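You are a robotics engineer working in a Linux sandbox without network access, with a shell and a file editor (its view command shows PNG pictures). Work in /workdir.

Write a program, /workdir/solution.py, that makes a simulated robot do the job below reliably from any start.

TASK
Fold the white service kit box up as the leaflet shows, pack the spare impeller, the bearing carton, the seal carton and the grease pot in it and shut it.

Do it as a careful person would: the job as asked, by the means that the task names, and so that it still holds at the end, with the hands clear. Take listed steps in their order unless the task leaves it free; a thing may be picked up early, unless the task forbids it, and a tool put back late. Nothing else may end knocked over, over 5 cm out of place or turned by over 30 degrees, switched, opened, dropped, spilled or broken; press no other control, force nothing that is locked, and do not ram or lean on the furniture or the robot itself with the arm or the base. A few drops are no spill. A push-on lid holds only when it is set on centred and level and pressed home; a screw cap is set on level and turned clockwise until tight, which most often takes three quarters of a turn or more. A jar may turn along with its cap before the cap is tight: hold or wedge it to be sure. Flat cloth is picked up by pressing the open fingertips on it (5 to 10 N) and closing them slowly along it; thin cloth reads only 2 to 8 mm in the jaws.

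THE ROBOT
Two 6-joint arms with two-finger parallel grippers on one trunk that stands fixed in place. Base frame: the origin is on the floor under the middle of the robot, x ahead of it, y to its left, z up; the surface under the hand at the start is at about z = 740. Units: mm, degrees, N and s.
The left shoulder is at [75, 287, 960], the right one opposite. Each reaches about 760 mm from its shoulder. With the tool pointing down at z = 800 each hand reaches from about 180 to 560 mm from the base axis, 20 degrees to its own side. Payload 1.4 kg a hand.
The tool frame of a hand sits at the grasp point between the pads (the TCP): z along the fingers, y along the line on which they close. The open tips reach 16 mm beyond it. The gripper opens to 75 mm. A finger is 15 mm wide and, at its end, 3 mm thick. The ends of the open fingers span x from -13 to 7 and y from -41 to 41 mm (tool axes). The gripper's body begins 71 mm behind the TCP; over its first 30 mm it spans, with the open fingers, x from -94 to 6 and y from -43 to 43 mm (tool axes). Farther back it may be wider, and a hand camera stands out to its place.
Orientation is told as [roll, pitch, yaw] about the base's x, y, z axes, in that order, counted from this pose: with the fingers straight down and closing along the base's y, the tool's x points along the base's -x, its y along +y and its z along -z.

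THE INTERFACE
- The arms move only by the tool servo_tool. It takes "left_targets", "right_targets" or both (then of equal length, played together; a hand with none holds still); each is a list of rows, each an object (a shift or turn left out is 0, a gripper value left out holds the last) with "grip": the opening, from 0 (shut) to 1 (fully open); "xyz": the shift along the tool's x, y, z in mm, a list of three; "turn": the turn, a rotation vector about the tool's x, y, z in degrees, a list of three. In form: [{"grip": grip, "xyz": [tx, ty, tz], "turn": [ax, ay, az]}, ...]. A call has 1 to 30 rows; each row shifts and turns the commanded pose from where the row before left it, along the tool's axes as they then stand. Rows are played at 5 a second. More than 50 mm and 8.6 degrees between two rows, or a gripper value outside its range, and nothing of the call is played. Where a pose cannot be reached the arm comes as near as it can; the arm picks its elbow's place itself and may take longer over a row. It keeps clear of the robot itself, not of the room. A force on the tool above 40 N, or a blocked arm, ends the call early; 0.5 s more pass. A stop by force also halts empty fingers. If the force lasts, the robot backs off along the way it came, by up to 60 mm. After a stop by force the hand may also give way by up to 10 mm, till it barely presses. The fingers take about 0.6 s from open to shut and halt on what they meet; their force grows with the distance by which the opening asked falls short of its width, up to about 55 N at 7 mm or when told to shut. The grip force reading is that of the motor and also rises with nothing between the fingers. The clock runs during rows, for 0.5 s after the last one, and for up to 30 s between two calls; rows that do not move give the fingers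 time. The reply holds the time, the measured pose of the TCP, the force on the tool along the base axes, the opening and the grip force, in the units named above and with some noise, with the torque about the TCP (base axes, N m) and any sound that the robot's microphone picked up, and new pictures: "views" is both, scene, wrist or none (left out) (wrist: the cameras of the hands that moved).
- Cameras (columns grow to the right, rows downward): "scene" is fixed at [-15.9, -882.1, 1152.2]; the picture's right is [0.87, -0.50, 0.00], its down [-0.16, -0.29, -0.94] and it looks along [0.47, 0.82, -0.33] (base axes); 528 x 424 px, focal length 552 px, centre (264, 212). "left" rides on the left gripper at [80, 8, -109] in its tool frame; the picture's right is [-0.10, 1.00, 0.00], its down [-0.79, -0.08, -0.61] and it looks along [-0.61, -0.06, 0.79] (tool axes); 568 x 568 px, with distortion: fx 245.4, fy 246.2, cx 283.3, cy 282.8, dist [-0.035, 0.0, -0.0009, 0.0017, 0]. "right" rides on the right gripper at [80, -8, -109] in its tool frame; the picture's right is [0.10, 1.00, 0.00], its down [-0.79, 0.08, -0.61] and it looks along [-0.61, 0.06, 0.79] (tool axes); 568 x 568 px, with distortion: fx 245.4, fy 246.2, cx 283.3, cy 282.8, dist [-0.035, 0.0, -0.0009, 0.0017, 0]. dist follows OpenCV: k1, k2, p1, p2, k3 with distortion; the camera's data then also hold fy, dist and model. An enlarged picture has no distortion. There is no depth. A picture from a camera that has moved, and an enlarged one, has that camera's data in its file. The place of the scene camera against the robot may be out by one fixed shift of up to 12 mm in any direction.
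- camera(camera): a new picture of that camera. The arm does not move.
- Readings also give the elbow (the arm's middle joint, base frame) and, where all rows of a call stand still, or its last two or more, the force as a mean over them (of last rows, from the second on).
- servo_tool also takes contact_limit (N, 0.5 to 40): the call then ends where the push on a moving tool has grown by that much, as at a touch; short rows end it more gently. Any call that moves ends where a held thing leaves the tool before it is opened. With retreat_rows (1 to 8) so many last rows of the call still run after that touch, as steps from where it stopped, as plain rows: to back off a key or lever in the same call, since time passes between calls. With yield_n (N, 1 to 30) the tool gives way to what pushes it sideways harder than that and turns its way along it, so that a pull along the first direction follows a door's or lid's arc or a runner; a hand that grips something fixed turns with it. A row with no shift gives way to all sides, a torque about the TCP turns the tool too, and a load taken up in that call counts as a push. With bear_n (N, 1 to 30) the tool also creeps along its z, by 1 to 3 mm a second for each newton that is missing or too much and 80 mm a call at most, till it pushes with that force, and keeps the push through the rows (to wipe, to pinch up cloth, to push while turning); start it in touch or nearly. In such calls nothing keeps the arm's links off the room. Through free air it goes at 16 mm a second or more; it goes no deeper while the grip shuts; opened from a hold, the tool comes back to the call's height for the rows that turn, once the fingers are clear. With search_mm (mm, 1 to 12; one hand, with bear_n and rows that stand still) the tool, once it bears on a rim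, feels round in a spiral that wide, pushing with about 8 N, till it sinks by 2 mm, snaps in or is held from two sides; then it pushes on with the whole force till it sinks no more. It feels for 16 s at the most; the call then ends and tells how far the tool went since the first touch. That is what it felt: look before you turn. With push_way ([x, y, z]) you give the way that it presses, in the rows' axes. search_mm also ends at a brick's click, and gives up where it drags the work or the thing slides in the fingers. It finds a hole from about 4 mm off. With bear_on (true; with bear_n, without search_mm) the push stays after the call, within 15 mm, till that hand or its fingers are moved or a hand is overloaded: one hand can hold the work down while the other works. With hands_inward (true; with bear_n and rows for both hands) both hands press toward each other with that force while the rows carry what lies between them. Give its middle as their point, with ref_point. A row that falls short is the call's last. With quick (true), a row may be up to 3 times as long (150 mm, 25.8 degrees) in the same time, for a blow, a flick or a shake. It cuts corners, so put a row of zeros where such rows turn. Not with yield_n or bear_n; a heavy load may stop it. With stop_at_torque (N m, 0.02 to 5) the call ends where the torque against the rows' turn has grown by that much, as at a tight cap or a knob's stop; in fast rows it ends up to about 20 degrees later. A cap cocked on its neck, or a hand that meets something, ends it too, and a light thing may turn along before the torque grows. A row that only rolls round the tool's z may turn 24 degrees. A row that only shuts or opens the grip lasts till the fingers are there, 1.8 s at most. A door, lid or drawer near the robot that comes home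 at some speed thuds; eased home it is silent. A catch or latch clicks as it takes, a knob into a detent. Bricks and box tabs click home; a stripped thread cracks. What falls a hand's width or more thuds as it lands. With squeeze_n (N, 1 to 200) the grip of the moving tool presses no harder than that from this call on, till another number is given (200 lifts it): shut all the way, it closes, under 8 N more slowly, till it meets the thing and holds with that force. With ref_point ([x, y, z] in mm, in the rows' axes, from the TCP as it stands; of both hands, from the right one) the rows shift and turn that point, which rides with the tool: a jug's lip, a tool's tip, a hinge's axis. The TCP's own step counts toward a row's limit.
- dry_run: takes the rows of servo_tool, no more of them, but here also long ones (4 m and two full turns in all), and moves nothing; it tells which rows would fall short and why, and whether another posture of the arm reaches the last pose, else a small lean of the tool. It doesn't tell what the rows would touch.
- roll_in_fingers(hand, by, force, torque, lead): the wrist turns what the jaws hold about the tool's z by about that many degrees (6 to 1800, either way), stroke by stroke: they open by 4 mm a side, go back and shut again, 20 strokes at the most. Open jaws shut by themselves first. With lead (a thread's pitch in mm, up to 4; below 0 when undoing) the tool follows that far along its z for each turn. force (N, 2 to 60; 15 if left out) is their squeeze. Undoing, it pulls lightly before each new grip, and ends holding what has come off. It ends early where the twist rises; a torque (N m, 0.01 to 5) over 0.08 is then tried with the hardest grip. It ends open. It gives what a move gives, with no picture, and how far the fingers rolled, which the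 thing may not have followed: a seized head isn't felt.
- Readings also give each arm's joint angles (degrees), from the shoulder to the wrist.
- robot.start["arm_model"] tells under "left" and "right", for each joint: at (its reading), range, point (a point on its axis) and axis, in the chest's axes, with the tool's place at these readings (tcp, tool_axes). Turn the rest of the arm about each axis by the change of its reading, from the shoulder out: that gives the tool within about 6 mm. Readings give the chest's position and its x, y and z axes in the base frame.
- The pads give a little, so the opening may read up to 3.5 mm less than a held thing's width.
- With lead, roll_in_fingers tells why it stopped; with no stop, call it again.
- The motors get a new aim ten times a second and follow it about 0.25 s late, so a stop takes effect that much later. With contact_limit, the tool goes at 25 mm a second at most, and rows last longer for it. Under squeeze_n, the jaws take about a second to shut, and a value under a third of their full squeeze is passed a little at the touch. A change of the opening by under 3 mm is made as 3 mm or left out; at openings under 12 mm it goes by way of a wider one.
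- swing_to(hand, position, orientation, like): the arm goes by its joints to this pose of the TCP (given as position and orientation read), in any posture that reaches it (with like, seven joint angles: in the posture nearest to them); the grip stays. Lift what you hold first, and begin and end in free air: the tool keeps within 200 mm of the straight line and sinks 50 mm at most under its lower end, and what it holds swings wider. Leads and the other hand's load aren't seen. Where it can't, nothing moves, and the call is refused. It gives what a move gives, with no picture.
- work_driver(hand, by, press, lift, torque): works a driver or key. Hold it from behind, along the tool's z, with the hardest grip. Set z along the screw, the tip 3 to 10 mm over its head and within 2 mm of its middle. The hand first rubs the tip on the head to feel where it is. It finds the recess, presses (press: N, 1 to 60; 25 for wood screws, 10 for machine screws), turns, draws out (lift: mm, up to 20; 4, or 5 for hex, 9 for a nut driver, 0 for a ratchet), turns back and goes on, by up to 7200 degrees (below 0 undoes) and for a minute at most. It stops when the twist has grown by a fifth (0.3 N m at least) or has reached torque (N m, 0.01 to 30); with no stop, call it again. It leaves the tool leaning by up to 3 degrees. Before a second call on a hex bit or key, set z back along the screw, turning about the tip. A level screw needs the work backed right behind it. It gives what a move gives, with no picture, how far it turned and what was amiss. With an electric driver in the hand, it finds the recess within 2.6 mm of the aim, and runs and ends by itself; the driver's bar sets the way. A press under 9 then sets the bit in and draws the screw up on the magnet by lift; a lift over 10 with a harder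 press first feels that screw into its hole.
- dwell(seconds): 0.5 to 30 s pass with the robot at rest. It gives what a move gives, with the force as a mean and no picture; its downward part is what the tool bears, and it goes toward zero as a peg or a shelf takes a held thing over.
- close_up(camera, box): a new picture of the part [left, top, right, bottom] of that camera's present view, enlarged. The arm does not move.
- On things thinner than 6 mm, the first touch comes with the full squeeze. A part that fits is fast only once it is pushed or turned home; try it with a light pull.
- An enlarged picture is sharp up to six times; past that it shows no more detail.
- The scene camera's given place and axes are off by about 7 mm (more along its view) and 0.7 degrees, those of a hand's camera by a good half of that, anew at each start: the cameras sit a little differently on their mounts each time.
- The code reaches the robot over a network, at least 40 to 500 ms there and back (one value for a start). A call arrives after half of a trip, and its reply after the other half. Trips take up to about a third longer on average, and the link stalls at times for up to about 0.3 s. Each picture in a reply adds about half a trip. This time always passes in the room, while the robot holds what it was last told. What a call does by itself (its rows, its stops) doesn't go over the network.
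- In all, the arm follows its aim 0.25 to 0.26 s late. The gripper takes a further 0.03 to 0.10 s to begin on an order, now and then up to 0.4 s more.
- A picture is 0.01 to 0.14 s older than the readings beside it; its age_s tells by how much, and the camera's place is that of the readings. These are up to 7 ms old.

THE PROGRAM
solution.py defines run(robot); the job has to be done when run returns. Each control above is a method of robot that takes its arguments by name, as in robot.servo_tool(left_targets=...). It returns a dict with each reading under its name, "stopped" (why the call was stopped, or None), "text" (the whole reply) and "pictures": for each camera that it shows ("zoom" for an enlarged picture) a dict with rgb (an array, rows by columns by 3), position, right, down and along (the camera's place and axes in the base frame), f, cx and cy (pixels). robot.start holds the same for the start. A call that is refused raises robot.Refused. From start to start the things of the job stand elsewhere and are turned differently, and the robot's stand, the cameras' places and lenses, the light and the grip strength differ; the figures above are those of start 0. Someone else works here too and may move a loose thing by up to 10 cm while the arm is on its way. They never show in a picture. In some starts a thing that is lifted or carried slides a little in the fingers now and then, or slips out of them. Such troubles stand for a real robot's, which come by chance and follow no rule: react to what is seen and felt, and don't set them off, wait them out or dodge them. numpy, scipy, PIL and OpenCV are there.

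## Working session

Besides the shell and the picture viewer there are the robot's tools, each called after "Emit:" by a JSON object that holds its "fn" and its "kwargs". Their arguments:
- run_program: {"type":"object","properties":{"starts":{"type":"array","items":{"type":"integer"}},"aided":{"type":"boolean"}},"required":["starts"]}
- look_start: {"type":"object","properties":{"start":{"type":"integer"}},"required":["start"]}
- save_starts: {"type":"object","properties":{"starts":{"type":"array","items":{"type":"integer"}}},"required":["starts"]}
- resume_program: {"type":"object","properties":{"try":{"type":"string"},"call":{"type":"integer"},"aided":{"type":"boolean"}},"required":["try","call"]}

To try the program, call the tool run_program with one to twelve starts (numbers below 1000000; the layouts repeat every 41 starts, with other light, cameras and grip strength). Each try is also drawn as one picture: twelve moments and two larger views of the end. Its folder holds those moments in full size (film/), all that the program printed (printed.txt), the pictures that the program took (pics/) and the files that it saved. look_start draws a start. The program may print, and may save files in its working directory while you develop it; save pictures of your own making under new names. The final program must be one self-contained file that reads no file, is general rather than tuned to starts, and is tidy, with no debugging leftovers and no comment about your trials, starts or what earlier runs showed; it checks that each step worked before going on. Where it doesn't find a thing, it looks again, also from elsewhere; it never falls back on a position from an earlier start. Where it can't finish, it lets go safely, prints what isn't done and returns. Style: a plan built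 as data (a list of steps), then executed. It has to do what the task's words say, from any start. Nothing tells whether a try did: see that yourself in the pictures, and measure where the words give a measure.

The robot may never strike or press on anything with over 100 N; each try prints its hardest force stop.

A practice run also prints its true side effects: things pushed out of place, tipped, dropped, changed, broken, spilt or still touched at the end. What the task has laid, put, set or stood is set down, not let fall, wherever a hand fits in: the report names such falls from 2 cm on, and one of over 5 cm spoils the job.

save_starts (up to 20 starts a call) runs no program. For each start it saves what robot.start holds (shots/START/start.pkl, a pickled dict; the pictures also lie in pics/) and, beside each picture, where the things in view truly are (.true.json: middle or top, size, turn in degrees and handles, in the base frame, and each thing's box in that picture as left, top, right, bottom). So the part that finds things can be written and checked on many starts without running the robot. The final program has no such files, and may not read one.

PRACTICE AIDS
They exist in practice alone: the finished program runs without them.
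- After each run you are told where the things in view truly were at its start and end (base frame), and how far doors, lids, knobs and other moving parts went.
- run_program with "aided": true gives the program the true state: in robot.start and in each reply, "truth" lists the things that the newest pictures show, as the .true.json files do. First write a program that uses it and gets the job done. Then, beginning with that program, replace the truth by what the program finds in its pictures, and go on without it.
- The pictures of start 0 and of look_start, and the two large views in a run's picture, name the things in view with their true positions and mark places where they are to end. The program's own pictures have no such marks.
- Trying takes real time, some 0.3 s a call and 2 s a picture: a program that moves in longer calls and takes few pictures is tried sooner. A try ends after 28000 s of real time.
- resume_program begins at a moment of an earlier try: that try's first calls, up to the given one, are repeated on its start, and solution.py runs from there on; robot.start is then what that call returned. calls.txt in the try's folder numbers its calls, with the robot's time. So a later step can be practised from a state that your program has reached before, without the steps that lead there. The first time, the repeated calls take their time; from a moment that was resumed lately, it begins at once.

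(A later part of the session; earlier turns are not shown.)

```bash
cd /workdir; cat src/p1_geometry.py src/p3_motion.py
```

```text
import re
from dataclasses import dataclass, field, replace
from itertools import product

import cv2
import numpy as np
from scipy.ndimage import gaussian_filter, map_coordinates
from scipy.spatial.distance import cdist
from scipy.spatial.transform import Rotation

# --------------------------------------------------------------------------- geometry

X, Y, Z = np.eye(3)
HANDS = ("left", "right")
TABLE = 740.0
DOWN = np.diag([-1.0, 1.0, -1.0])       # tool axes at orientation [0, 0, 0]


class Trouble(Exception):
    """A step did not go as planned."""


def sind(a):
    return np.sin(np.radians(a))


def cosd(a):
    return np.cos(np.radians(a))


def atand(y, x):
    return np.degrees(np.arctan2(y, x))


def norm(v):
    return np.linalg.norm(v, axis=-1)


def unit(v):
    v = np.asarray(v, float)
    return v / (norm(v)[..., None] + 1e-12)


def cross(a, b):
    a, b = np.asarray(a, float), np.asarray(b, float)
    return a[..., [1, 2, 0]] * b[..., [2, 0, 1]] - a[..., [2, 0, 1]] * b[..., [1, 2, 0]]


def turn(axis, degrees):
    """Rotation matrix about a unit axis."""
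    x, y, z = axis
    c, s = cosd(degrees), sind(degrees)
    k = 1 - c
    return np.array([[c + x * x * k, x * y * k - z * s, x * z * k + y * s],
                     [y * x * k + z * s, c + y * y * k, y * z * k - x * s],
                     [z * x * k - y * s, z * y * k + x * s, c + z * z * k]])


def spin(vector):
    """Rotation matrix of a rotation vector in degrees."""
    return turn(unit(vector), norm(vector))


def rotvec(matrix):
    return Rotation.from_matrix(matrix).as_rotvec(degrees=True)


def tool_axes(along, toward):
    """Tool axes with z along `along` and x as near to `toward` as can be."""
    z = unit(along)
    x = unit(toward - z * (z @ toward))
    return np.c_[x, cross(z, x), z]


def segment_gaps(a, b):
    """Distances between the segments of a and those of b (each ... x 2 x 3)."""
    da, db, r = a[..., 1, :] - a[..., 0, :], b[..., 1, :] - b[..., 0, :], a[..., 0, :] - b[..., 0, :]
    aa, bb, ab = (da * da).sum(-1) + 1e-9, (db * db).sum(-1) + 1e-9, (da * db).sum(-1)
    ar, br = (da * r).sum(-1), (db * r).sum(-1)
    s = np.clip((ab * br - ar * bb) / (aa * bb - ab * ab + 1e-6), 0, 1)
    t = np.clip((ab * s + br) / bb, 0, 1)
    s = np.clip((ab * t - ar) / aa, 0, 1)
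    return norm(r + da * s[..., None] - db * t[..., None])


# --------------------------------------------------------------------------- the arms

LIMITS = np.array([[-148, 173], [-88, 118], [26, 175], [-88, 88], [2, 178], [-118, 118.0]])
WRIST_TO_TCP = np.array([44, 0, 166.3])
UPPER_ARM, FOREARM, FOREARM_BEND = 264.0, np.hypot(245, 60), atand(60, 245)
STIFFNESS = np.radians([80, 80, 80, 10, 10, 10.0])          # N m a degree
MOST_TORQUE = np.array([12, 12, 12, 3.3, 3.3, 3.3])         # N m, before an arm counts as blocked
FLEX = np.array([0.08, 0.06, 0.06, 0.55, 0.55, 0.55])       # degrees a N m, beyond the motors
BACKLASH = np.array([0.19, 0.07, 0.0, 0.02, 0.09, 0.05])    # degrees
FULL_OPENING = 75.0
TIP = 16.0                                                  # the fingertips' z in the tool frame


def side_of(hand):
    return 1 if hand == "right" else -1


def shoulder(hand):
    return np.array([60, -300.0 * side_of(hand), 960])


def chain(hand, q):
    """TCP, tool axes, joint axes and points on them, for six joint angles."""
    s, base = side_of(hand), shoulder(hand)
    r1 = turn(Z, s * q[0])
    p2 = base + r1[:, 0] * 20
    p3 = p2 + r1 @ turn(Y, q[1])[:, 2] * UPPER_ARM
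    p4 = p3 + r1 @ turn(Y, q[1] + q[2] - 90) @ [245, 0, 60]
    r4 = r1 @ turn(Y, q[1] + q[2] + q[3] - 180)
    wrist = p4 - r4[:, 2] * 74
    r5 = r4 @ turn(X, -s * (q[4] - 90))
    axes = r5 @ turn(Z, -s * q[5]) @ DOWN
    joints = np.array([s * Z, r1[:, 1], r1[:, 1], r1[:, 1], -s * r4[:, 0], -s * r5[:, 2]])
    return wrist + axes @ WRIST_TO_TCP, axes, joints, np.array([base, p2, p3, p4, wrist, wrist])


def joints_for(hand, p, axes):
    """Joint angles for a tool pose; beyond the arm's length the elbow comes out straight."""
    s = side_of(hand)
    w = p - axes @ WRIST_TO_TCP - shoulder(hand)
    heading = atand(w[1], w[0])
    m = turn(Z, -heading) @ axes @ DOWN
    pitch = atand(m[0, 2], m[2, 2])
    r, z = np.hypot(w[0], w[1]) - 20 + 74 * sind(pitch), w[2] + 74 * cosd(pitch)
    c = (r * r + z * z - UPPER_ARM ** 2 - FOREARM ** 2) / (2 * UPPER_ARM * FOREARM)
    bend = np.degrees(np.arccos(np.clip(c, -1, 1)))
    q2 = atand(r, z) - atand(FOREARM * sind(bend), UPPER_ARM + FOREARM * cosd(bend))
    q3 = bend + FOREARM_BEND
    roll = np.degrees(np.arcsin(np.clip(m[1, 2], -1, 1)))
    return np.array([s * heading, q2, q3, pitch - q2 - q3 + 180, 90 + s * roll,
                     -s * atand(m[1, 0], m[1, 1])])


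def joint_room(q):
    return min((q - LIMITS[:, 0]).min(), (LIMITS[:, 1] - q).min())


def weight_torque(links):
    """The torque of the arm's own weight at each joint, N m."""
    _, axes, joints, at = links
    centres = np.array([(at[1] + at[2]) / 2, (at[2] + at[3]) / 2, (at[3] + at[4]) / 2,
                        at[4] + axes @ [0, 0, 20], at[4] + axes @ [8, 0, 85]])
    borne = np.triu(np.ones((6, 5)), -1) * [1.5, 1.0, 0.45, 0.4, 0.7] * 9.8e-3
    levers = borne @ centres - borne.sum(1)[:, None] * at
    return (cross(levers, -Z) * joints).sum(1)


def friction(links):
    """How far each joint trails its command in motion, and its resting bias, in degrees."""
    reach = np.hypot(*(links[3][4] - links[3][0])[:2])
    return np.array([0.3, 0.3 + reach / 330, 1.0, 1.0, 1.05, 1.1]), np.array([0, 0.05, 0.4, -0.1, 0.1, 0])


def arm_capsules(hand, q, opening):
    """The arm as segments with radii: two fingers of four segments each, then hand and links."""
    p, axes, joints, at = chain(hand, q)
    parts = []
    for s in (-1, 1):
        y = s * opening / 2
        parts += [[(3, y + s * 2, 14), (0, y + s * 7, -45), 4], [(-3, y + s * 2, 14), (-36, y + s * 4, -17), 3],
                  [(-36, y + s * 4, -17), (-88, y + s * 6, -42), 6], [(-8, y + s * 4, -5), (-25, y + s * 9, -45), 7]]
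    parts += [[(-5, -42, -68), (-5, 42, -68), 12], [(-45, -42, -68), (-45, 42, -68), 12],
              [(-84, -42, -62), (-84, 42, -62), 10], [(-46, 0, -110), (-43, 0, -180), 30],
              [(0, 0, -105), (86, 0, -118), 8], [(86, -8, -116), (86, 8, -116), 14]]
    segments = np.array([part[:2] for part in parts], float) @ axes.T + p
    out, up = -side_of(hand) * joints[4], unit(at[3] - at[4])
    links = [[at[4] + 68 * out - 10 * up, at[4] + 68 * out + 27 * up], [at[3], at[3]], [at[3], at[2]], [at[2], at[1]]]
    return np.concatenate([segments, links]), np.array([part[2] for part in parts] + [31, 48, 26, 32.0])


def body_room(segments, radii):
    """Clearance from the robot's own platform and trunk."""
    x, z = segments[:-2, :, 0], segments[:-2, :, 2]
    platform = np.hypot(np.maximum(x - 172, 0), np.maximum(z - 868, 0))
    return (np.minimum(platform, x - 105) - radii[:-2, None]).min()


def arm_room(a, b):
    """Clearance between two sets of capsules."""
    (middle_a, size_a), (middle_b, size_b) = ((s.mean(1), norm(s[:, 1] - s[:, 0]) / 2 + r) for s, r in (a, b))
    apart = cdist(middle_a, middle_b)
    near = apart - size_a[:, None] - size_b <= (apart - a[1][:, None] - b[1]).min() + 1e-6
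    i, k = np.nonzero(near)
    return (segment_gaps(a[0][i], b[0][k]) - a[1][i] - b[1][k]).min()


def beads(segments, radii):
    """Capsules as rows of balls."""
    shares = np.linspace(0, 1, 5)[:, None, None]
    return (segments[:, 0] + (segments[:, 1] - segments[:, 0]) * shares).reshape(-1, 3), np.tile(radii, 5)


def leaflet_room(points):
    """Distance from the space at the far side of the table in which the leaflet stands."""
    ahead = 0.9 * (575 + 0.45 * (points[:, 2] - TABLE) - points[:, 0])
    return np.maximum(np.maximum(ahead, points[:, 2] - 1020), abs(points[:, 1]) - 380)


# --------------------------------------------------------------------------- the box

CARD = 3.0


@dataclass
class Panel:
    """A panel of the flat blank: u to the box's right, v toward the lid, from the base's middle."""
    name: str
    parent: str
    outline: list           # the first two points lie on the crease
    creases: tuple = (0,)   # the outline's sides that are creases; the others are cut

    def __post_init__(self):
        self.outline = np.array(self.outline, float)
        flat = np.c_[self.outline, np.full(len(self.outline), CARD / 2)]
        self.hinge = (flat[0] + flat[1]) / 2
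        along, inward = unit(flat[1] - flat[0]), flat.mean(0) - self.hinge
        self.out = unit(inward - along * (inward @ along))
        self.axis = cross(self.out, Z)
        sides = np.roll(flat, -1, 0) - flat
        self.normals = unit(cross(sides, Z)) * np.sign(cross(sides[0], inward)[2])
        self.corners = flat
        self.width = ((flat - self.hinge) @ self.out).max()


def both_ways(half):
    """A whole outline from its right half, which begins on the crease."""
    return [(-half[0][0], half[0][1])] + half + [(-u, v) for u, v in half[:0:-1]]


def make_panels():
    panels = [
        Panel("base", None, both_ways([(96.5, -86.6), (96.5, 86.5)]), (0, 1, 2, 3)),
        Panel("front wall", "base", both_ways([(96.5, -86.6), (96.5, -137.7)]), (0, 2)),
        Panel("wall top", "front wall", both_ways([(94.5, -137.7), (94, -144.5)]), (0, 2)),
        Panel("inner wall", "wall top", both_ways([(94, -144.5), (90.8, -192.8)])),
        Panel("back wall", "base", both_ways([(96.5, 86.5), (96.5, 137.5)]), (0, 2)),
        Panel("lid", "back wall", both_ways([(92, 137.5), (92, 300.4)]), (0, 1, 2, 3)),
        Panel("flap", "lid", both_ways([(86.7, 300.4), (75.1, 343)]))]
    wing = [(92, 299.5), (92, 143), (99.7, 145.5), (108.1, 151.1), (116.9, 160.4), (125.1, 173.4),
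            (134.2, 190.6), (134.1, 283.5)]
    ear = [(145.4, 83), (98.7, 83), (98.7, 142.2), (135.7, 142.2), (145.4, 122)]
    for name, s in (("right", 1), ("left", -1)):
        panels += [
            Panel(name + " side", "base", np.array([(96.5, -83), (96.5, 83), (147.4, 83), (147.4, -83)]) * [s, 1], (0, 1, 3)),
            Panel(name + " front ear", name + " side", np.array(ear) * [s, -1]),
            Panel(name + " back ear", name + " side", np.array(ear) * [s, 1]),
            Panel(name + " wing", "lid", np.array(wing) * [s, 1])]
    return panels


PANELS = make_panels()
INDEX = {panel.name: i for i, panel in enumerate(PANELS)}
PANEL = {panel.name: panel for panel in PANELS}
RIM_NORMALS = np.array([np.resize(panel.normals, (8, 3)).T for panel in PANELS])
RIM_LEVELS = np.array([np.resize((panel.corners * panel.normals).sum(1), 8) for panel in PANELS])


class Box:
    """The box with its place on the table (x, y, yaw) and its creases' angles."""

    def __init__(self, place, angles):
        self.place, self.angles = np.array(place, float), np.array(angles, float)
        self.axes = turn(Z, place[2])
        self.origin = np.array([place[0], place[1], TABLE])
        turns, shifts = [self.axes], [self.origin]
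        for panel, angle in zip(PANELS[1:], self.angles[1:]):
            i, fold = INDEX[panel.parent], turn(panel.axis, angle)
            turns.append(turns[i] @ fold)
            shifts.append(shifts[i] + turns[i] @ (panel.hinge - fold @ panel.hinge))
        self.turns, self.shifts = np.array(turns), np.array(shifts)

    def angle(self, name):
        return self.angles[INDEX[name]]

    def folded(self, angles):
        changed = self.angles.copy()
        for name, angle in angles.items():
            changed[INDEX[name]] = angle
        return Box(self.place, changed)

    def point(self, uvz, panel="base"):
        i = INDEX[panel]
        return np.asarray(uvz, float) @ self.turns[i].T + self.shifts[i]

    def way(self, uvz, panel="base"):
        return self.turns[INDEX[panel]] @ np.asarray(uvz, float)

    def local(self, point):
        return (point - self.origin) @ self.axes

    def beyond_rims(self, local):
        """How far points given in each panel's own frame lie outside its outline."""
        return (local @ RIM_NORMALS - RIM_LEVELS[:, None]).max(2)

    def first_hit(self, eye, points):
        """For each ray from the eye, where it meets a panel: 1 is at the point, inf is never."""
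        start, ray = (eye - self.shifts)[:, None] @ self.turns, (points - eye) @ self.turns
        t = (CARD / 2 - start[..., 2]) / np.where(abs(ray[..., 2]) < 1e-6, 1e-6, ray[..., 2])
        return np.where((self.beyond_rims(start + ray * t[..., None]) <= 0) & (t > 0), t, np.inf).min(0)

    def distance(self, points):
        """Distance of each point from the card."""
        local = (points - self.shifts[:, None]) @ self.turns
        return np.hypot(np.maximum(self.beyond_rims(local), 0), local[..., 2] - CARD / 2).min(0) - CARD / 2


# --------------------------------------------------------------------------- moving

@dataclass
class Aim:
    """A wish for one hand: its point `at` (tool frame) is at p and exerts this force and torque."""
    p: np.ndarray
    axes: np.ndarray
    opening: float
    at: np.ndarray = field(default_factory=lambda: TIP * Z)
    force: np.ndarray = field(default_factory=lambda: np.zeros(3))
    torque: np.ndarray = field(default_factory=lambda: np.zeros(3))
    bite: float = 0.0       # the fingers are told to close this much farther than `opening`
    shape: dict = field(default_factory=dict)       # the creases' angles expected by then

    @property
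    def tcp(self):
        return self.p - self.axes @ self.at

    def shifted(self, by):
        return replace(self, p=self.p + by)

    def eased(self):
        return replace(self, force=np.zeros(3), torque=np.zeros(3))

    def backed(self, by):
        """The same pose drawn back along the fingers, without force."""
        return self.eased().shifted(-by * self.axes[:, 2])

    def toward(self, other, share):
        def mix(name):
            return getattr(self, name) + (getattr(other, name) - getattr(self, name)) * share
        axes = self.axes @ spin(rotvec(self.axes.T @ other.axes) * share)
        return Aim(mix("p"), axes, mix("opening"), mix("at"), mix("force"), mix("torque"), mix("bite"))


def other(hand):
    return HANDS[1 - HANDS.index(hand)]


def soft_min(margins):
    return -6 * np.log(np.exp(-np.fromiter(margins, float) / 6).sum())


class Rig:
    """The robot with what is believed about it: moves are wished in true coordinates."""

    def __init__(self, robot):
        self.robot, self.reply, self.belief = robot, robot.start, Belief()
        self.command, self.wished, self.heading, self.aim, self.grip = {}, {}, {}, {}, {}
        self.adrift = set()     # hands whose commanded pose is known only roughly
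        for hand in HANDS:
            self.forget_command(hand)
            self.grip[hand] = FULL_OPENING

    @property
    def box(self):
        return self.belief.box

    # readings

    def read_pose(self, hand):
        angles = Rotation.from_euler("xyz", self.reply[hand + "_orientation"], degrees=True)
< truncated lines 374-412 >
...or c in window])["pictures"]["zoom"]
        view = View(picture)
        view.hidden = [np.concatenate(part) for part in zip(*map(self.capsules, HANDS))]
        p, axes = (np.zeros(3), np.eye(3)) if camera == "scene" else self.read_pose(camera)
        q = None if camera == "scene" else self.link_angles(camera)
        mount = axes.T @ (view.eye - p), axes.T @ view.axes
        view.eye, view.axes = self.belief.camera(camera, q, mount, self.belief.x)
        return view, q, mount

    def look(self, camera, sweep=(), window=None):
        """Take a picture and fit the box to it."""
        view, q, mount = self.view(camera, window)
        return self.belief.see_box(camera, view, q, mount, sweep)

    def look_at_fingers(self, hand):
        view, _, mount = self.view(hand, (170, 130, 400, 360))
        return self.belief.see_fingers(hand, view, mount)

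    # commands

    def forget_command(self, hand):
        """The robot has made the measured pose the commanded one."""
        self.command[hand] = self.read_pose(hand)
        self.wished[hand], self.heading[hand] = joints_for(hand, *self.command[hand]), np.zeros(6)
        bite = self.aim[hand].bite if hand in self.aim else 0
        p, axes = self.pose(hand)
        self.aim[hand] = Aim(p + axes[:, 2] * TIP, axes, self.opening(hand), bite=bite)

    def posture(self, hand, aim):
        """The link angles for an aim, their chain, and the joint torques that its push takes."""
        q = self.belief.link_angles(hand, aim.tcp, aim.axes)
        links = chain(hand, q)
        return q, links, cross(links[2], aim.p - links[3]) @ aim.force / 1000 + links[2] @ aim.torque

    def command_for(self, hand, aim):
        """The pose to command so that the soft, sticky joints bring the tool to the aim."""
        q, links, push = self.posture(hand, aim)
        self.heading[hand] = np.clip(self.heading[hand] + (q - self.wished[hand]) / 0.15, -1, 1)
        self.wished[hand] = q
        band, bias = friction(links)
        lead = band * self.heading[hand] - bias + push / STIFFNESS
        q = q - FLEX * (weight_torque(links) - push) + BACKLASH * np.clip(lead / 0.3, -1, 1) + lead
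        if joint_room(q) < -3:
            raise Trouble(f"the {hand} arm can't reach {aim.p.round()}")
        return chain(hand, np.clip(q, LIMITS[:, 0] + 0.3, LIMITS[:, 1] - 0.3))[:2]

    def move(self, paths, step=10.0, swing=4.0, rest=0, rows_per_call=30, **options):
        """Lead hands through lists of aims, with at most `step` mm and `swing` degrees to a row."""
        saved = dict(self.wished), dict(self.heading)
        poses = {hand: [] for hand in paths}
        last = dict(self.aim)
        try:
            for stage in zip(*paths.values()):
                count = 1
                for hand, aim in zip(paths, stage):
                    before = last[hand]
                    count = max(count, norm(aim.tcp - before.tcp) / step, norm(aim.force - before.force) / 4,
                                norm(rotvec(before.axes.T @ aim.axes)) / swing, abs(aim.opening - before.opening) / 25)
                count = int(np.ceil(count - 1e-3))
                for hand, aim in zip(paths, stage):
                    between = [last[hand].toward(aim, k / count) for k in range(1, count + 1)]
                    poses[hand] += [(*self.command_for(hand, a), max(a.opening - a.bite, 0)) for a in between]
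                    last[hand] = aim
        except Trouble:
            self.wished, self.heading = saved
            raise
        self.aim = last
        self.play({hand: path + path[-1:] * rest for hand, path in poses.items()}, rows_per_call, **options)

    def play(self, poses, rows_per_call, persist=False, **options):
        """Send commanded poses as rows; with persist, go on when the card slips from the fingers."""
        rows, stages = {hand: [] for hand in poses}, []
        before = dict(self.command)
        for k, stage in enumerate(zip(*poses.values())):
            steps = {hand: (p - self.command[hand][0], rotvec(self.command[hand][1].T @ axes))
                     for hand, (p, axes, _) in zip(poses, stage)}
            count = int(max(max(norm(shift) / 49, norm(angle) / 8.5) for shift, angle in steps.values())) + 1
            stages += [k] * count
            for hand, (p, axes, grip) in zip(poses, stage):
                (shift, angle), now = steps[hand], self.command[hand][1]
                for _ in range(count):
                    row = {"xyz": (now.T @ shift / count).tolist(), "turn": (angle / count).tolist()}
                    if abs(grip - self.grip[hand]) > 0.05:
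                        row["grip"], self.grip[hand] = float(np.clip(grip / FULL_OPENING, 0, 1)), grip
                    rows[hand].append(row)
                    now = now @ spin(angle / count)
                self.command[hand] = p, axes
        for first in range(0, len(stages), rows_per_call):
            targets = {hand + "_targets": part[first:first + rows_per_call] for hand, part in rows.items()}
            self.reply = self.robot.servo_tool(**targets, **options)
            stop, short = self.reply["stopped"], "short" in self.reply["text"]
            if not stop and not short:
                continue
            self.adrift.update(poses if short else HANDS)
            if persist and "left the tool" in (stop or ""):
                k = stages[first + int(re.search(r"row (\d+)", stop).group(1)) - 1]
                count = len(poses[hand]) - k
                left = {h: poses[h][k:] if h in poses else [(*before[h], self.grip[h])] * count for h in HANDS}
                self.command = {h: self.read_pose(h) for h in HANDS}
                self.grip.update(dict.fromkeys(poses, -1))
                return self.play(left, rows_per_call, persist - 1, **options)
            for hand in poses if short else HANDS:
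                self.forget_command(hand)
                self.grip[hand] = -1
            raise Trouble(stop or "a move fell short")

    def wait(self, seconds):
        self.reply = self.robot.dwell(seconds=seconds)

    def go(self, hand, *aims, **options):
        self.move({hand: list(aims)}, **options)

    def land(self, aims):
        """Set fingertips down lightly at their aims, then press where they have come to rest."""
        self.move({hand: [aim.eased().shifted(10 * Z)] for hand, aim in aims.items()}, step=15)
        self.move({hand: [replace(aim.eased(), force=-2 * Z)] for hand, aim in aims.items()}, step=4, rest=1)
        off = {hand: self.where(hand) - aim.p for hand, aim in aims.items()}
        self.move({hand: [aim.shifted(off[hand])] for hand, aim in aims.items()})
        return off

    def follow(self, hand, aims, limit, settle=2):
        """Go from aim to aim against a springy load, adding up to `limit` N where the tool trails."""
        extra = np.zeros(3)
        for k, aim in enumerate(aims + aims[-1:] * settle):
            miss = aim.p - self.where(hand, aim.at)
            if k >= len(aims) and norm(miss) < 2.5:
                break
            self.go(hand, replace(aim, force=aim.force + extra))
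            _, _, joints, at = self.posture(hand, aim)[1]
            levers = cross(joints, aim.p - at)
            give = np.radians(levers.T @ (levers / STIFFNESS[:, None])) / 1000
            extra += 0.7 * np.linalg.solve(give, aim.p - self.where(hand))
            extra *= min(1, limit / (norm(extra) + 1e-6))

    # travel through free air

    def room(self, hand, q, opening, others, box):
        """How far the arm at these angles keeps from the robot, the table, the box and the leaflet."""
        segments, radii = arm_capsules(hand, q, opening)
        points, sizes = beads(segments, radii)
        return min(body_room(segments, radii), arm_room((segments, radii), others) - 10,
                   (points[:, 2] - sizes).min() - TABLE - 10, (leaflet_room(points) - sizes).min() + 20,
                   (box.distance(points) - sizes).min(), 4 * joint_room(q) + 10)

    def route(self, hand, start, goal, opening):
        """Joint angles that lead from start to goal clear of everything."""
        others, box = self.capsules(other(hand)), self.box
        ends = [self.room(hand, q, opening, others, box) - 2 for q in (start, goal)]

        def clear(a, b):
            for share in np.linspace(0, 1, int(abs(b - a).max() / 2.5) + 2):
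                q = a + (b - a) * share
                need = min(22, *(max(room, -15) + abs(q - end).max() * 0.6 for room, end in zip(ends, (start, goal))))
                if self.room(hand, q, opening, others, box) < need:
                    return False
            return True

        def raised(q, by):
            p, axes = chain(hand, q)[:2]
            return np.clip(joints_for(hand, p + by * Z, axes), LIMITS[:, 0] + 5, LIMITS[:, 1] - 5)

        if clear(start, goal):
            return [start, goal]
        random = np.random.default_rng(0)
        for attempt in range(150):
            lift, scatter = (30, 70, 120, 180)[attempt % 4], min(attempt // 4, 6) * np.array([4, 2, 2, 4, 4, 6])
            path = [start] + [raised(q + random.normal(size=6) * scatter, lift) for q in (start, goal)] + [goal]
            if all(clear(a, b) for a, b in zip(path, path[1:])):
                return path
        raise Trouble(f"no free way for the {hand} arm")

    def travel(self, hand, aim):
        """Go to an aim through free air."""
        offsets = self.belief.x[SLOT[hand]][:6]
        if hand in self.adrift:
            self.forget_command(hand)
            self.reply = self.robot.swing_to(hand=hand, position=self.reply[hand + "_position"],
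                                             orientation=self.reply[hand + "_orientation"])
            self.adrift.discard(hand)
        start, goal = (self.belief.link_angles(hand, a.tcp, a.axes) for a in (self.aim[hand], aim))
        path = self.route(hand, start + offsets, goal + offsets, max(aim.opening, self.opening(hand)))
        aims = []
        for a, b in zip(path, path[1:]):
            count = int(abs(b - a).max() / 5) + 1
            for k in range(1, count + 1):
                p, axes = self.belief.true_pose(hand, a + (b - a) * k / count - offsets)
                aims.append(replace(aim, p=p + axes @ aim.at, axes=axes))
        self.go(hand, *aims[:-1], aims[-1].toward(aim, 1), step=45, swing=8, rest=1)

    def park(self, hand):
        self.travel(hand, Aim(np.array([290, -400.0 * side_of(hand), 930]), turn(Z, -15 * side_of(hand)) @ DOWN, FULL_OPENING))

    def approach(self, hand, aim, sweep=None):
        """Travel to an aim; the other arm first makes way if it stands in the room needed."""
        sweep = self.sweep(hand, [aim]) if sweep is None else sweep
        if arm_room(sweep, self.capsules(other(hand))) < 35:
            self.park(other(hand))
        try:
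            self.travel(hand, aim)
        except Trouble:
            self.park(other(hand))
            self.travel(hand, aim)

    # choosing among the ways to do a thing

    def sweep(self, hand, aims):
        """The capsules that an arm fills at these aims, both truly and as commanded."""
        parts = []
        for aim in aims:
            q, _, push = self.posture(hand, aim)
            parts += [arm_capsules(hand, q + lead, aim.opening) for lead in (self.belief.x[SLOT[hand]][:6], push / STIFFNESS)]
        return [np.concatenate(part) for part in zip(*parts)]

    def margins(self, hand, aim, box):
        """By how much an aim keeps from each limit, in about comparable units."""
        q, _, push = self.posture(hand, aim)
        commanded = q + 1.1 * push / STIFFNESS
        margins = {"joints": min(joint_room(q), joint_room(commanded))}
        if margins["joints"] > 0:
            segments, radii = arm_capsules(hand, q + self.belief.x[SLOT[hand]][:6], aim.opening)
            points, sizes = beads(segments, radii)
            shaft = (points - aim.tcp) @ aim.axes[:, 2] < -12
            margins.update(
                load=40 * (1 - abs(push) / MOST_TORQUE).min(),
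                body=min(body_room(segments, radii), body_room(*arm_capsules(hand, commanded, aim.opening))) / 1.5,
                leaflet=(leaflet_room(points) - sizes).min() / 1.5,
                table=2 * ((points[:, 2] - sizes)[shaft].min() - TABLE),
                card=6 + 2 * (box.distance(points[shaft]) - sizes[shaft]).min())
        return margins

    def rank(self, path, ways, hands=HANDS, keep=1):
        """The best of the ways to call path(box, *way), as (score, hand, way, aims, margins)."""
        box, shapes, best = self.box, {}, []
        for way in ways:
            aims = path(box, *way)
            for hand in hands:
                least = {}
                for aim in aims:
                    key = tuple(aim.shape.items())
                    if key not in shapes:
                        shapes[key] = box.folded(aim.shape)
                    for name, margin in self.margins(hand, aim, shapes[key]).items():
                        least[name] = min(margin, least.get(name, np.inf))
                    score = soft_min(least.values())
                    if min(least.values()) <= 0 or (len(best) == keep and score <= best[-1][0]):
                        break
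                else:
                    best = sorted(best + [(score, hand, way, aims, least)], key=lambda entry: -entry[0])[:keep]
        return best

    def choose(self, path, ways, hands=HANDS):
        """The hand and the way that suit a one-handed move best."""
        best = self.rank(path, ways, hands)
        if not best:
            raise Trouble("neither arm can do that where the box lies")
        return best[0][1:3]

    def choose_pair(self, path, ways, helping, helps, margin):
        """The best hand and way for a move, and the best way for the other hand to help."""
        ways, helps, best = list(ways), list(helps), (-np.inf,)
        for hand in HANDS:
            workers = self.rank(path, ways, [hand], keep=12)
            helpers = self.rank(helping, helps, [other(hand)], keep=len(helps)) if workers else []
            sweeps = {}
            for score, _, way, aims, _ in workers:
                sweep = self.sweep(hand, aims)
                for k, helper in enumerate(helpers):
                    if soft_min([score, helper[0]]) < best[0] + 0.5:
                        break
                    joint = margin(aims, helper[3])
                    if joint <= 0 or soft_min([score, helper[0], joint]) < best[0] + 0.5:
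                        continue
                    if k not in sweeps:
                        sweeps[k] = self.sweep(other(hand), helper[3])
                    gap = arm_room(sweep, sweeps[k])
                    if gap > 6:
                        best = max(best, (soft_min([score, helper[0], joint, gap / 2]), hand, way, helper[2]))
        if len(best) == 1:
            raise Trouble("the arms can't do that together where the box lies")
        return best[1:]
```

```bash
cd /workdir; cat src/p4_folding.py
```

```text
# --------------------------------------------------------------------------- folding

CREASE_MOMENT = 1.35e-3     # N m for each mm of a crease's length, once it yields
CREASE_YIELD, CREASE_SET = 10.0, 0.56
SETTING_TIME = 5.0          # s for which a fold is held; it then keeps 0.6 of its angle


def rest_after(angle):
    """The angle to which a crease springs back from this one."""
    return CREASE_SET * max(angle - CREASE_YIELD, 0)


def crease_moment(name, rest, angle):
    """The moment that holds a crease at an angle, N m."""
    share = np.clip((angle - rest) / (rest / CREASE_SET + CREASE_YIELD - rest), 0, 1)
    return CREASE_MOMENT * norm(PANEL[name].corners[1] - PANEL[name].corners[0]) * share


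def crease_frame(box, name, along):
    """A point on a crease, the ways out to the panel when flat, along the crease and up."""
    panel = PANEL[name]
    out, axis, up = (box.way(way, panel.parent) for way in (panel.out, panel.axis, Z))
    return box.point(panel.hinge, panel.parent) + axis * along, out, axis, up


def edge_spots(name):
    """Places along a crease from which the panel's far edge is straight ahead."""
    panel = PANEL[name]
    offsets = panel.corners - panel.hinge
    ends = offsets[offsets @ panel.out > panel.width - 0.5] @ panel.axis
    shares = (0.4, 0.6) if name == "inner wall" else (0.2, 0.5, 0.8)
    return [ends.min() + np.ptp(ends) * share for share in shares]


def rolled(out, up, roll, flip, lean):
    """Tool axes that close across a crease, with the hand's top rolled inward and leaned along it."""
    y, z = flip * (out * cosd(roll) + up * sind(roll)), out * sind(roll) - up * cosd(roll)
    return np.c_[cross(y, z), y, z] @ turn(Y, lean)


def lowest_x(axes):
    """The x of the fingertips' end that comes lowest."""
    return 0.5 - 5.5 * np.clip(axes[2, 0] * 10, -1, 1)


def pressing(spots, force, against=np.zeros(3), shape=None):
    """The path and its variants for shut fingers that press the card down at one of these spots."""
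    def path(box, spot, heading, ahead, aside):
        axes = tool_axes(np.array([ahead, aside, -1]), turn(Z, heading) @ X)
        aim = Aim(box.point([*spot, CARD]), axes, 0, np.array([lowest_x(axes), 0, TIP]), against - force * Z, shape=shape or {})
        return [aim, aim.eased().shifted(50 * Z)]
    return path, product(spots, range(0, 360, 45), (-0.2, 0.1, 0.4), (-0.8, -0.4, 0, 0.4, 0.8))


def twist(work, hold):
    """A margin against the box turning on the table between a push and the hand that holds it."""
    return min(25 * (1 - abs(cross(aim.p - hold[0].p, aim.force)[2]) / (36 * -hold[0].force[2])) for aim in work)


class Hold:
    """While it lasts, the helping hand presses the card down, and the working hand is at its first aim."""

    def __init__(self, rig, path, ways, helping, helps):
        self.rig, self.path, self.helping = rig, path, helping
        self.hand, self.way, self.help = rig.choose_pair(path, ways, helping, helps, twist)

    def __enter__(self):
        rig, helper = self.rig, other(self.hand)
        aims = self.path(rig.box, *self.way)
        rig.approach(self.hand, aims[0])
        rig.look(self.hand)
        press, above = self.helping(rig.box, *self.help)
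        rig.travel(helper, above)
        rig.land({helper: press})
        rig.belief.nudged(1.5, 0.4)
        rig.look(self.hand)
        return self

    def __exit__(self, *trouble):
        rig, helper = self.rig, other(self.hand)
        rig.belief.nudged(3, 0.8)
        rig.go(helper, rig.aim[helper].eased(), rig.aim[helper].eased().shifted(70 * Z), step=20)


def observe(rig, hand, angles):
    """Look at creases that should have come to rest at about these angles."""
    for name, angle in angles.items():
        rig.belief.expect(name, angle, 25)
    rig.look(hand, sweep=list(angles))


def lift_edge(rig, name, enough=7):
    """Start a fold: one fingertip presses inside the crease, the other squeezes the edge, the hand rolls."""
    width = PANEL[name].width

    def straddle(box, along, flip, roll, press=0.0, lift=0.0, squeeze=False):
        hinge, out, _, up = crease_frame(box, name, along)
        axes, opening = rolled(out, up, roll, flip, 0), FULL_OPENING - (9 + roll / 6) * squeeze
        force = lift * (up * cosd(roll) - out * sind(roll))
        tip = np.array([lowest_x(axes), -flip * (opening / 2 + np.clip(1.5 + roll / 3, 0, 3)), TIP])
        return Aim(hinge - out * (FULL_OPENING - 7 - width) + up * CARD / 2, axes, opening, tip,
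                   force - press * up - 5 * squeeze * out, cross(flip * axes[:, 1] * opening / 1000, force), 26 * squeeze)

    def path(box, *way):
        return [straddle(box, *way, 22, 19, 4, True), straddle(box, *way, -3, 20, 0, True), straddle(box, *way, -3).shifted(35 * Z)]

    def at(*state):
        return straddle(box, *way, *state).shifted(off)

    hand, way = rig.choose(path, product(edge_spots(name), (1, -1)))
    rig.approach(hand, path(rig.box, *way)[-1], rig.sweep(hand, path(rig.box, *way)))
    rig.look(hand)
    for _ in range(6):
        box = rig.box
        off = rig.land({hand: straddle(box, *way, -3.5, 20)})[hand]
        rig.go(hand, at(-3.5, 20, -1, True), rest=3, squeeze_n=7)
        rig.go(hand, at(-3.5, 20, -1, True), rest=3, squeeze_n=10)
        rig.go(hand, at(3, 20, 5, True), swing=1.5)
        for a in (9, 15, 22):
            rig.go(hand, at(a, 20, 4.5, True), swing=0.8)
        rig.go(hand, at(5, 14, 0, True), at(5, 8), at(5).shifted(8 * Z), at(-3).shifted(40 * Z), rest=1)
        rig.belief.nudged(4, 1)
        observe(rig, hand, {name: box.angle(name) + 8})
        if rig.box.angle(name) >= enough:
            break
    rig.go(hand, at(-3).shifted(75 * Z), step=25, squeeze_n=200)


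def raise_edge(rig, name, angle, tip=None, thrust=10):
    """Start a fold: the pad of an open finger thrusts against the edge of `tip` and carries it up."""
    tip = tip or name
    width = (PANEL[tip].hinge - PANEL[name].hinge) @ PANEL[name].out + PANEL[tip].width

    def touch(box, along, flip, skew, a, onward=0.0, thrust=0.0, lead=0.0):
        hinge, out, _, up = crease_frame(box, name, along)
        axes = rolled(out, up, 0.2 * a - 5, flip, 0) @ turn(Z, skew)
        pad = np.array([0.5, flip * FULL_OPENING / 2, TIP - min(width * sind(box.angle(name)) + CARD / 2, 10)])
        force = onward * (up * cosd(a) - out * sind(a)) - thrust * (out * cosd(a) + up * sind(a))
        return Aim(hinge + width * (out * cosd(a + lead) + up * sind(a + lead)), axes, FULL_OPENING, pad, force, shape={name: a})

    def path(box, *way):
        rest = box.angle(name)
        beside = touch(box, *way, rest).shifted(7 * box.way(PANEL[name].out, PANEL[name].parent))
        return [beside.shifted(40 * Z), beside, *[touch(box, *way, a, need, thrust) for a in (rest, angle)]]

    need = crease_moment(name, 0, 90) / width * 1000
    out = rig.box.way(PANEL[name].out)
    with Hold(rig, path, product(edge_spots(tip), (1, -1), (0, -12, 12)), *pressing(behind(name), 22, 0.35 * thrust * out)) as hold:
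        hand, way, box = hold.hand, hold.way, rig.box
        rest, beside = box.angle(name), path(box, *way)[1]
        rig.go(hand, beside.shifted(8 * Z))
        rig.go(hand, replace(beside, force=-1.5 * Z), step=4, rest=1)
        rig.go(hand, touch(box, *way, rest, -1.5, 2), rest=1)
        rig.go(hand, touch(box, *way, rest, -1, thrust))
        low, a, extra = rig.where(hand)[2] - width * sind(rest), rest, 0.0
        for _ in range(25):
            aim = touch(box, *way, a, need + extra, thrust * min(1, (110 - a) / 80), 300 / width)
            rig.go(hand, aim, step=3)
            before, a = a, np.degrees(np.arcsin(np.clip((rig.where(hand)[2] - low) / width, 0, 1)))
            extra += 0.6 * (a - before < 120 / width)
            if a > angle or (touch(box, *way, a).p - rig.where(hand)) @ out > 25:
                break
        rig.go(hand, rig.here(hand).shifted(5 * out), path(box, *way)[0].shifted(30 * Z))
    observe(rig, hand, {name: rest_after(a)})


def behind(name, backs=(50, 90, 130)):
    """Places on a panel's parent that lie behind its crease."""
    panel, parent = PANEL[name], PANEL[PANEL[name].parent]
    spots = [panel.hinge - panel.out * back + panel.axis * along for back in backs for along in range(-60, 61, 30)]
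    return [tuple(spot[:2]) for spot in spots if (spot @ parent.normals.T < (parent.corners * parent.normals).sum(1) - 14).all()]


def pushing(box, name, along, roll, flip, lean, need, depth, opening=0):
    """A finger whose back touches a panel's outside near its edge; `need` N at the edge turn the panel."""
    panel = PANEL[name]
    out, radial, onward = box.way(panel.out), box.way(panel.out, name), box.way(Z, name)
    angle = (atand(radial[2], radial @ out) + 45) % 360 - 45
    edge = box.point(panel.hinge + panel.axis * along + panel.out * panel.width - Z * CARD / 2, name)
    axes = rolled(out, Z, roll, flip, lean)
    if angle < 90 + roll:       # the edge lies against the finger's back, where only friction carries it up
        p = edge + (out * sind(roll) - Z * cosd(roll)) * depth + flip * axes[:, 1] * (3 + depth / 6)
        slope = min(90 - angle, 9 - roll)
        force = (Z * sind(slope) - out * cosd(slope)) * need / sind(angle + slope)
    else:
        p = edge - radial * depth * 0.8 - onward * (1 + 3.5 * cosd(angle - 90 - roll))
        force = onward * need * panel.width / (panel.width - depth * 0.8)
    return Aim(p, axes, opening, np.array([lowest_x(axes), -flip * opening / 2, TIP]), force)


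def fold_over(rig, name, angle, spots):
    """Push a lifted panel over to an angle while the other hand holds its parent down."""
    width = PANEL[name].width

    def path(box, along, flip, lean, first, last):
        rest, out = box.angle(name), box.way(PANEL[name].out)

        def at(a):
            roll, depth = np.interp(a, (30, 90), (first, last)), np.interp(a, (60, 90), (min(width * sind(rest), 12), 12))
            need = 1100 * crease_moment(name, rest, a + 4) / width
            return replace(pushing(box.folded({name: a}), name, along, roll, flip, lean, need, depth), shape={name: a})
        beside = at(rest).eased().shifted(8 * out)
        pushes = [at(a) for a in np.linspace(rest, angle, 13)]
        back = [at(a).eased() for a in np.linspace(angle, 0.55 * angle, 4)[1:]]
        return [beside.shifted(30 * Z), beside, *pushes, *back, back[-1].shifted(4 * out + 35 * Z)]

    ways = product(edge_spots(name), (1, -1), (-25, 0, 25, 45), np.array([-30, -20]) + max(rig.box.angle(name), 10), (0, 20))
    with Hold(rig, path, ways, *pressing(spots, 20)) as hold:
        hand, aims = hold.hand, path(rig.box, *hold.way)
        rig.go(hand, aims[0], aims[1].shifted(8 * Z), step=15)
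        rig.go(hand, replace(aims[1], force=-1.5 * Z), replace(aims[2], force=aims[2].force - Z), step=4, rest=1)
        for k in range(3, 15, 2):
            rig.go(hand, *aims[k:k + 2], step=4)
        rig.wait(SETTING_TIME)
        rig.go(hand, *aims[-4:], step=15)
    observe(rig, hand, {name: 0.6 * angle})


def twist_ear(rig, name, spots, last=154):
    """Pinch an ear from above and turn it round its crease while the other hand holds the base."""
    ear, side = PANEL[name], PANEL[name].parent

    def path(box, flip, upright, lean, ahead):
        rest = box.angle(name)

        def at(a, opening=CARD, upright=upright):
            shape = {side: upright, name: a}
            bent = box.folded(shape)
            out, top = bent.way(ear.out, name), bent.way(PANEL[side].out, name)
            pinch = bent.point(ear.hinge + ear.out * (32 if flip < 0 else 36) + PANEL[side].out * 2, name)
            axes = tool_axes(-top * cosd(lean) + out * sind(lean), flip * out)
            torque = bent.way(ear.axis, name) * crease_moment(name, rest, a) * (opening == CARD)
            return Aim(pinch, axes, opening, torque=torque, bite=9 * (opening == CARD), shape=shape)
        first, final = replace(at(rest + ahead, 60), p=at(rest, 60, box.angle(side)).p, shape={}), at(90, 30, 87)
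        return [first.backed(40), first, *[at(a) for a in np.linspace(rest + ahead, last, 6)],
                at(90, upright=87).eased(), final, final.backed(40)]

    ways = product((1, -1), (78, 85), (-20, 0, 20), (0, 15))
    with Hold(rig, path, ways, *pressing(spots, 12)) as hold:
        hand, aims = hold.hand, path(rig.box, *hold.way)
        rig.go(hand, *aims[:2])
        rig.go(hand, aims[2], rest=3, squeeze_n=30)
        rig.go(hand, *aims[3:-3], swing=7, rest=1)
        rig.wait(SETTING_TIME)
        rig.go(hand, *aims[-3:], swing=8, step=15, squeeze_n=200)
    observe(rig, hand, {name: 0.6 * last, side: 82})


def roll_front(rig, opening=58):
    """Push the front wall up and the inner wall over it, then squeeze the two until the tabs click."""
    names = "front wall", "wall top", "inner wall"

    def path(box, along, flip, lean, roll):
        rest, out = [box.angle(name) for name in names], box.way(PANEL["front wall"].out)

        def push(angles, need):
            shape = dict(zip(names, angles))
            tilt = np.interp(sum(angles), (40, 120), (-10, roll))
            return replace(pushing(box.folded(shape), "inner wall", along, tilt, flip, lean, need, 14, opening), shape=shape)

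        def straddle(v, z, gap, inner, down=0, bite=0):
            axes = rolled(out, Z, 0, flip, lean)
            return Aim(box.point([along * PANEL["inner wall"].axis[0], v, z]), axes, gap, np.array([lowest_x(axes), 0, TIP]),
                       -down * Z, bite=bite, shape=dict(zip(names, (90, 90, inner))))
        beside = push(rest, 0).shifted(10 * out)
        rising = [push((a, rest[1] + 4, rest[2] + 3), 2.5) for a in np.linspace(rest[0] + 10, 90, 5)]
        over = [push((90, a, 10), 5) for a in np.linspace(15, 80, 5)]
        down = [straddle(-69, 40, opening, 20, 6), straddle(-73, 27, 44, 45, 7), straddle(-79, 16, 28, 65, 5)]
        shut, free = straddle(-83, 14, 10, 90, 2, 10), straddle(-83, 16, 40, 90)
        return [beside.shifted(40 * Z), beside, *rising, *over, *down, shut, free, free.backed(70)]

    ways = product((-15, 15), (1, -1), (-20, 0, 20), (0, 10))
    with Hold(rig, path, ways, *pressing([(u, v) for u in (-20, 0, 20) for v in (30, 50)], 18)) as hold:
        hand, aims = hold.hand, path(rig.box, *hold.way)
        rig.go(hand, *aims[:2])
        for aim in aims[2:-3]:
            rig.go(hand, aim, step=6, persist=3)
        rig.go(hand, aims[-3], rest=3, squeeze_n=40, persist=3)
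        rig.go(hand, *aims[-2:], step=15, squeeze_n=200)
    observe(rig, hand, dict.fromkeys(names, 90))


def drag(rig, goal, spots, force=12):
    """Slide the box over the table, pressing it down with both hands."""
    start = rig.box.place
    change = np.array(goal) - start
    change[2] = (change[2] + 180) % 360 - 180
    count = int(max(norm(change[:2]) / 20, abs(change[2]) / 5)) + 1

    def path(box, spot, heading, ahead, aside, count=1):
        axes = tool_axes(np.array([ahead, aside, -1]), turn(Z, heading) @ X)
        points = [Box(start + change * share, box.angles).point([*spot, CARD]) for share in np.linspace(0, 1, count + 1)]
        pull = unit(points[1] - points[0]) * 0.42 * force
        aims = [Aim(p, axes, 0, np.array([lowest_x(axes), 0, TIP]), pull - force * Z) for p in points]
        return [aims[0].eased().shifted(40 * Z), *aims, aims[-1].eased().shifted(40 * Z)]

    ways = [list(product(part, range(0, 360, 90), (-0.2, 0.1, 0.4, 0.7), (-0.4, 0, 0.4))) for part in spots]
    hand, *chosen = rig.choose_pair(path, ways[0], path, ways[1], lambda *_: 99)
    paths = {h: path(rig.box, *way, count) for h, way in zip((hand, other(hand)), chosen)}
    rig.approach(hand, paths[hand][0])
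    rig.travel(other(hand), paths[other(hand)][0])
    rig.move({h: [aims[1].eased(), replace(aims[1], force=-force * Z), *aims[1:-1]] for h, aims in paths.items()}, step=8, rest=2)
    spots = [rig.where(h) for h in paths]
    rig.move({h: [rig.here(h), rig.here(h).shifted(60 * Z)] for h in paths}, step=20)
    before = [aims[1].p for aims in paths.values()]
    turned = atand(*(spots[1] - spots[0])[1::-1]) - atand(*(before[1] - before[0])[1::-1])
    middle = np.mean(spots, 0) + turn(Z, turned) @ (rig.box.origin - np.mean(before, 0))
    rig.belief.x[PLACE] = *middle[:2], start[2] + (turned + 180) % 360 - 180
    rig.belief.nudged(4 + 0.15 * norm(change[:2]), 2 + 0.15 * abs(change[2]))
    for h in paths:
        rig.look(h)
```

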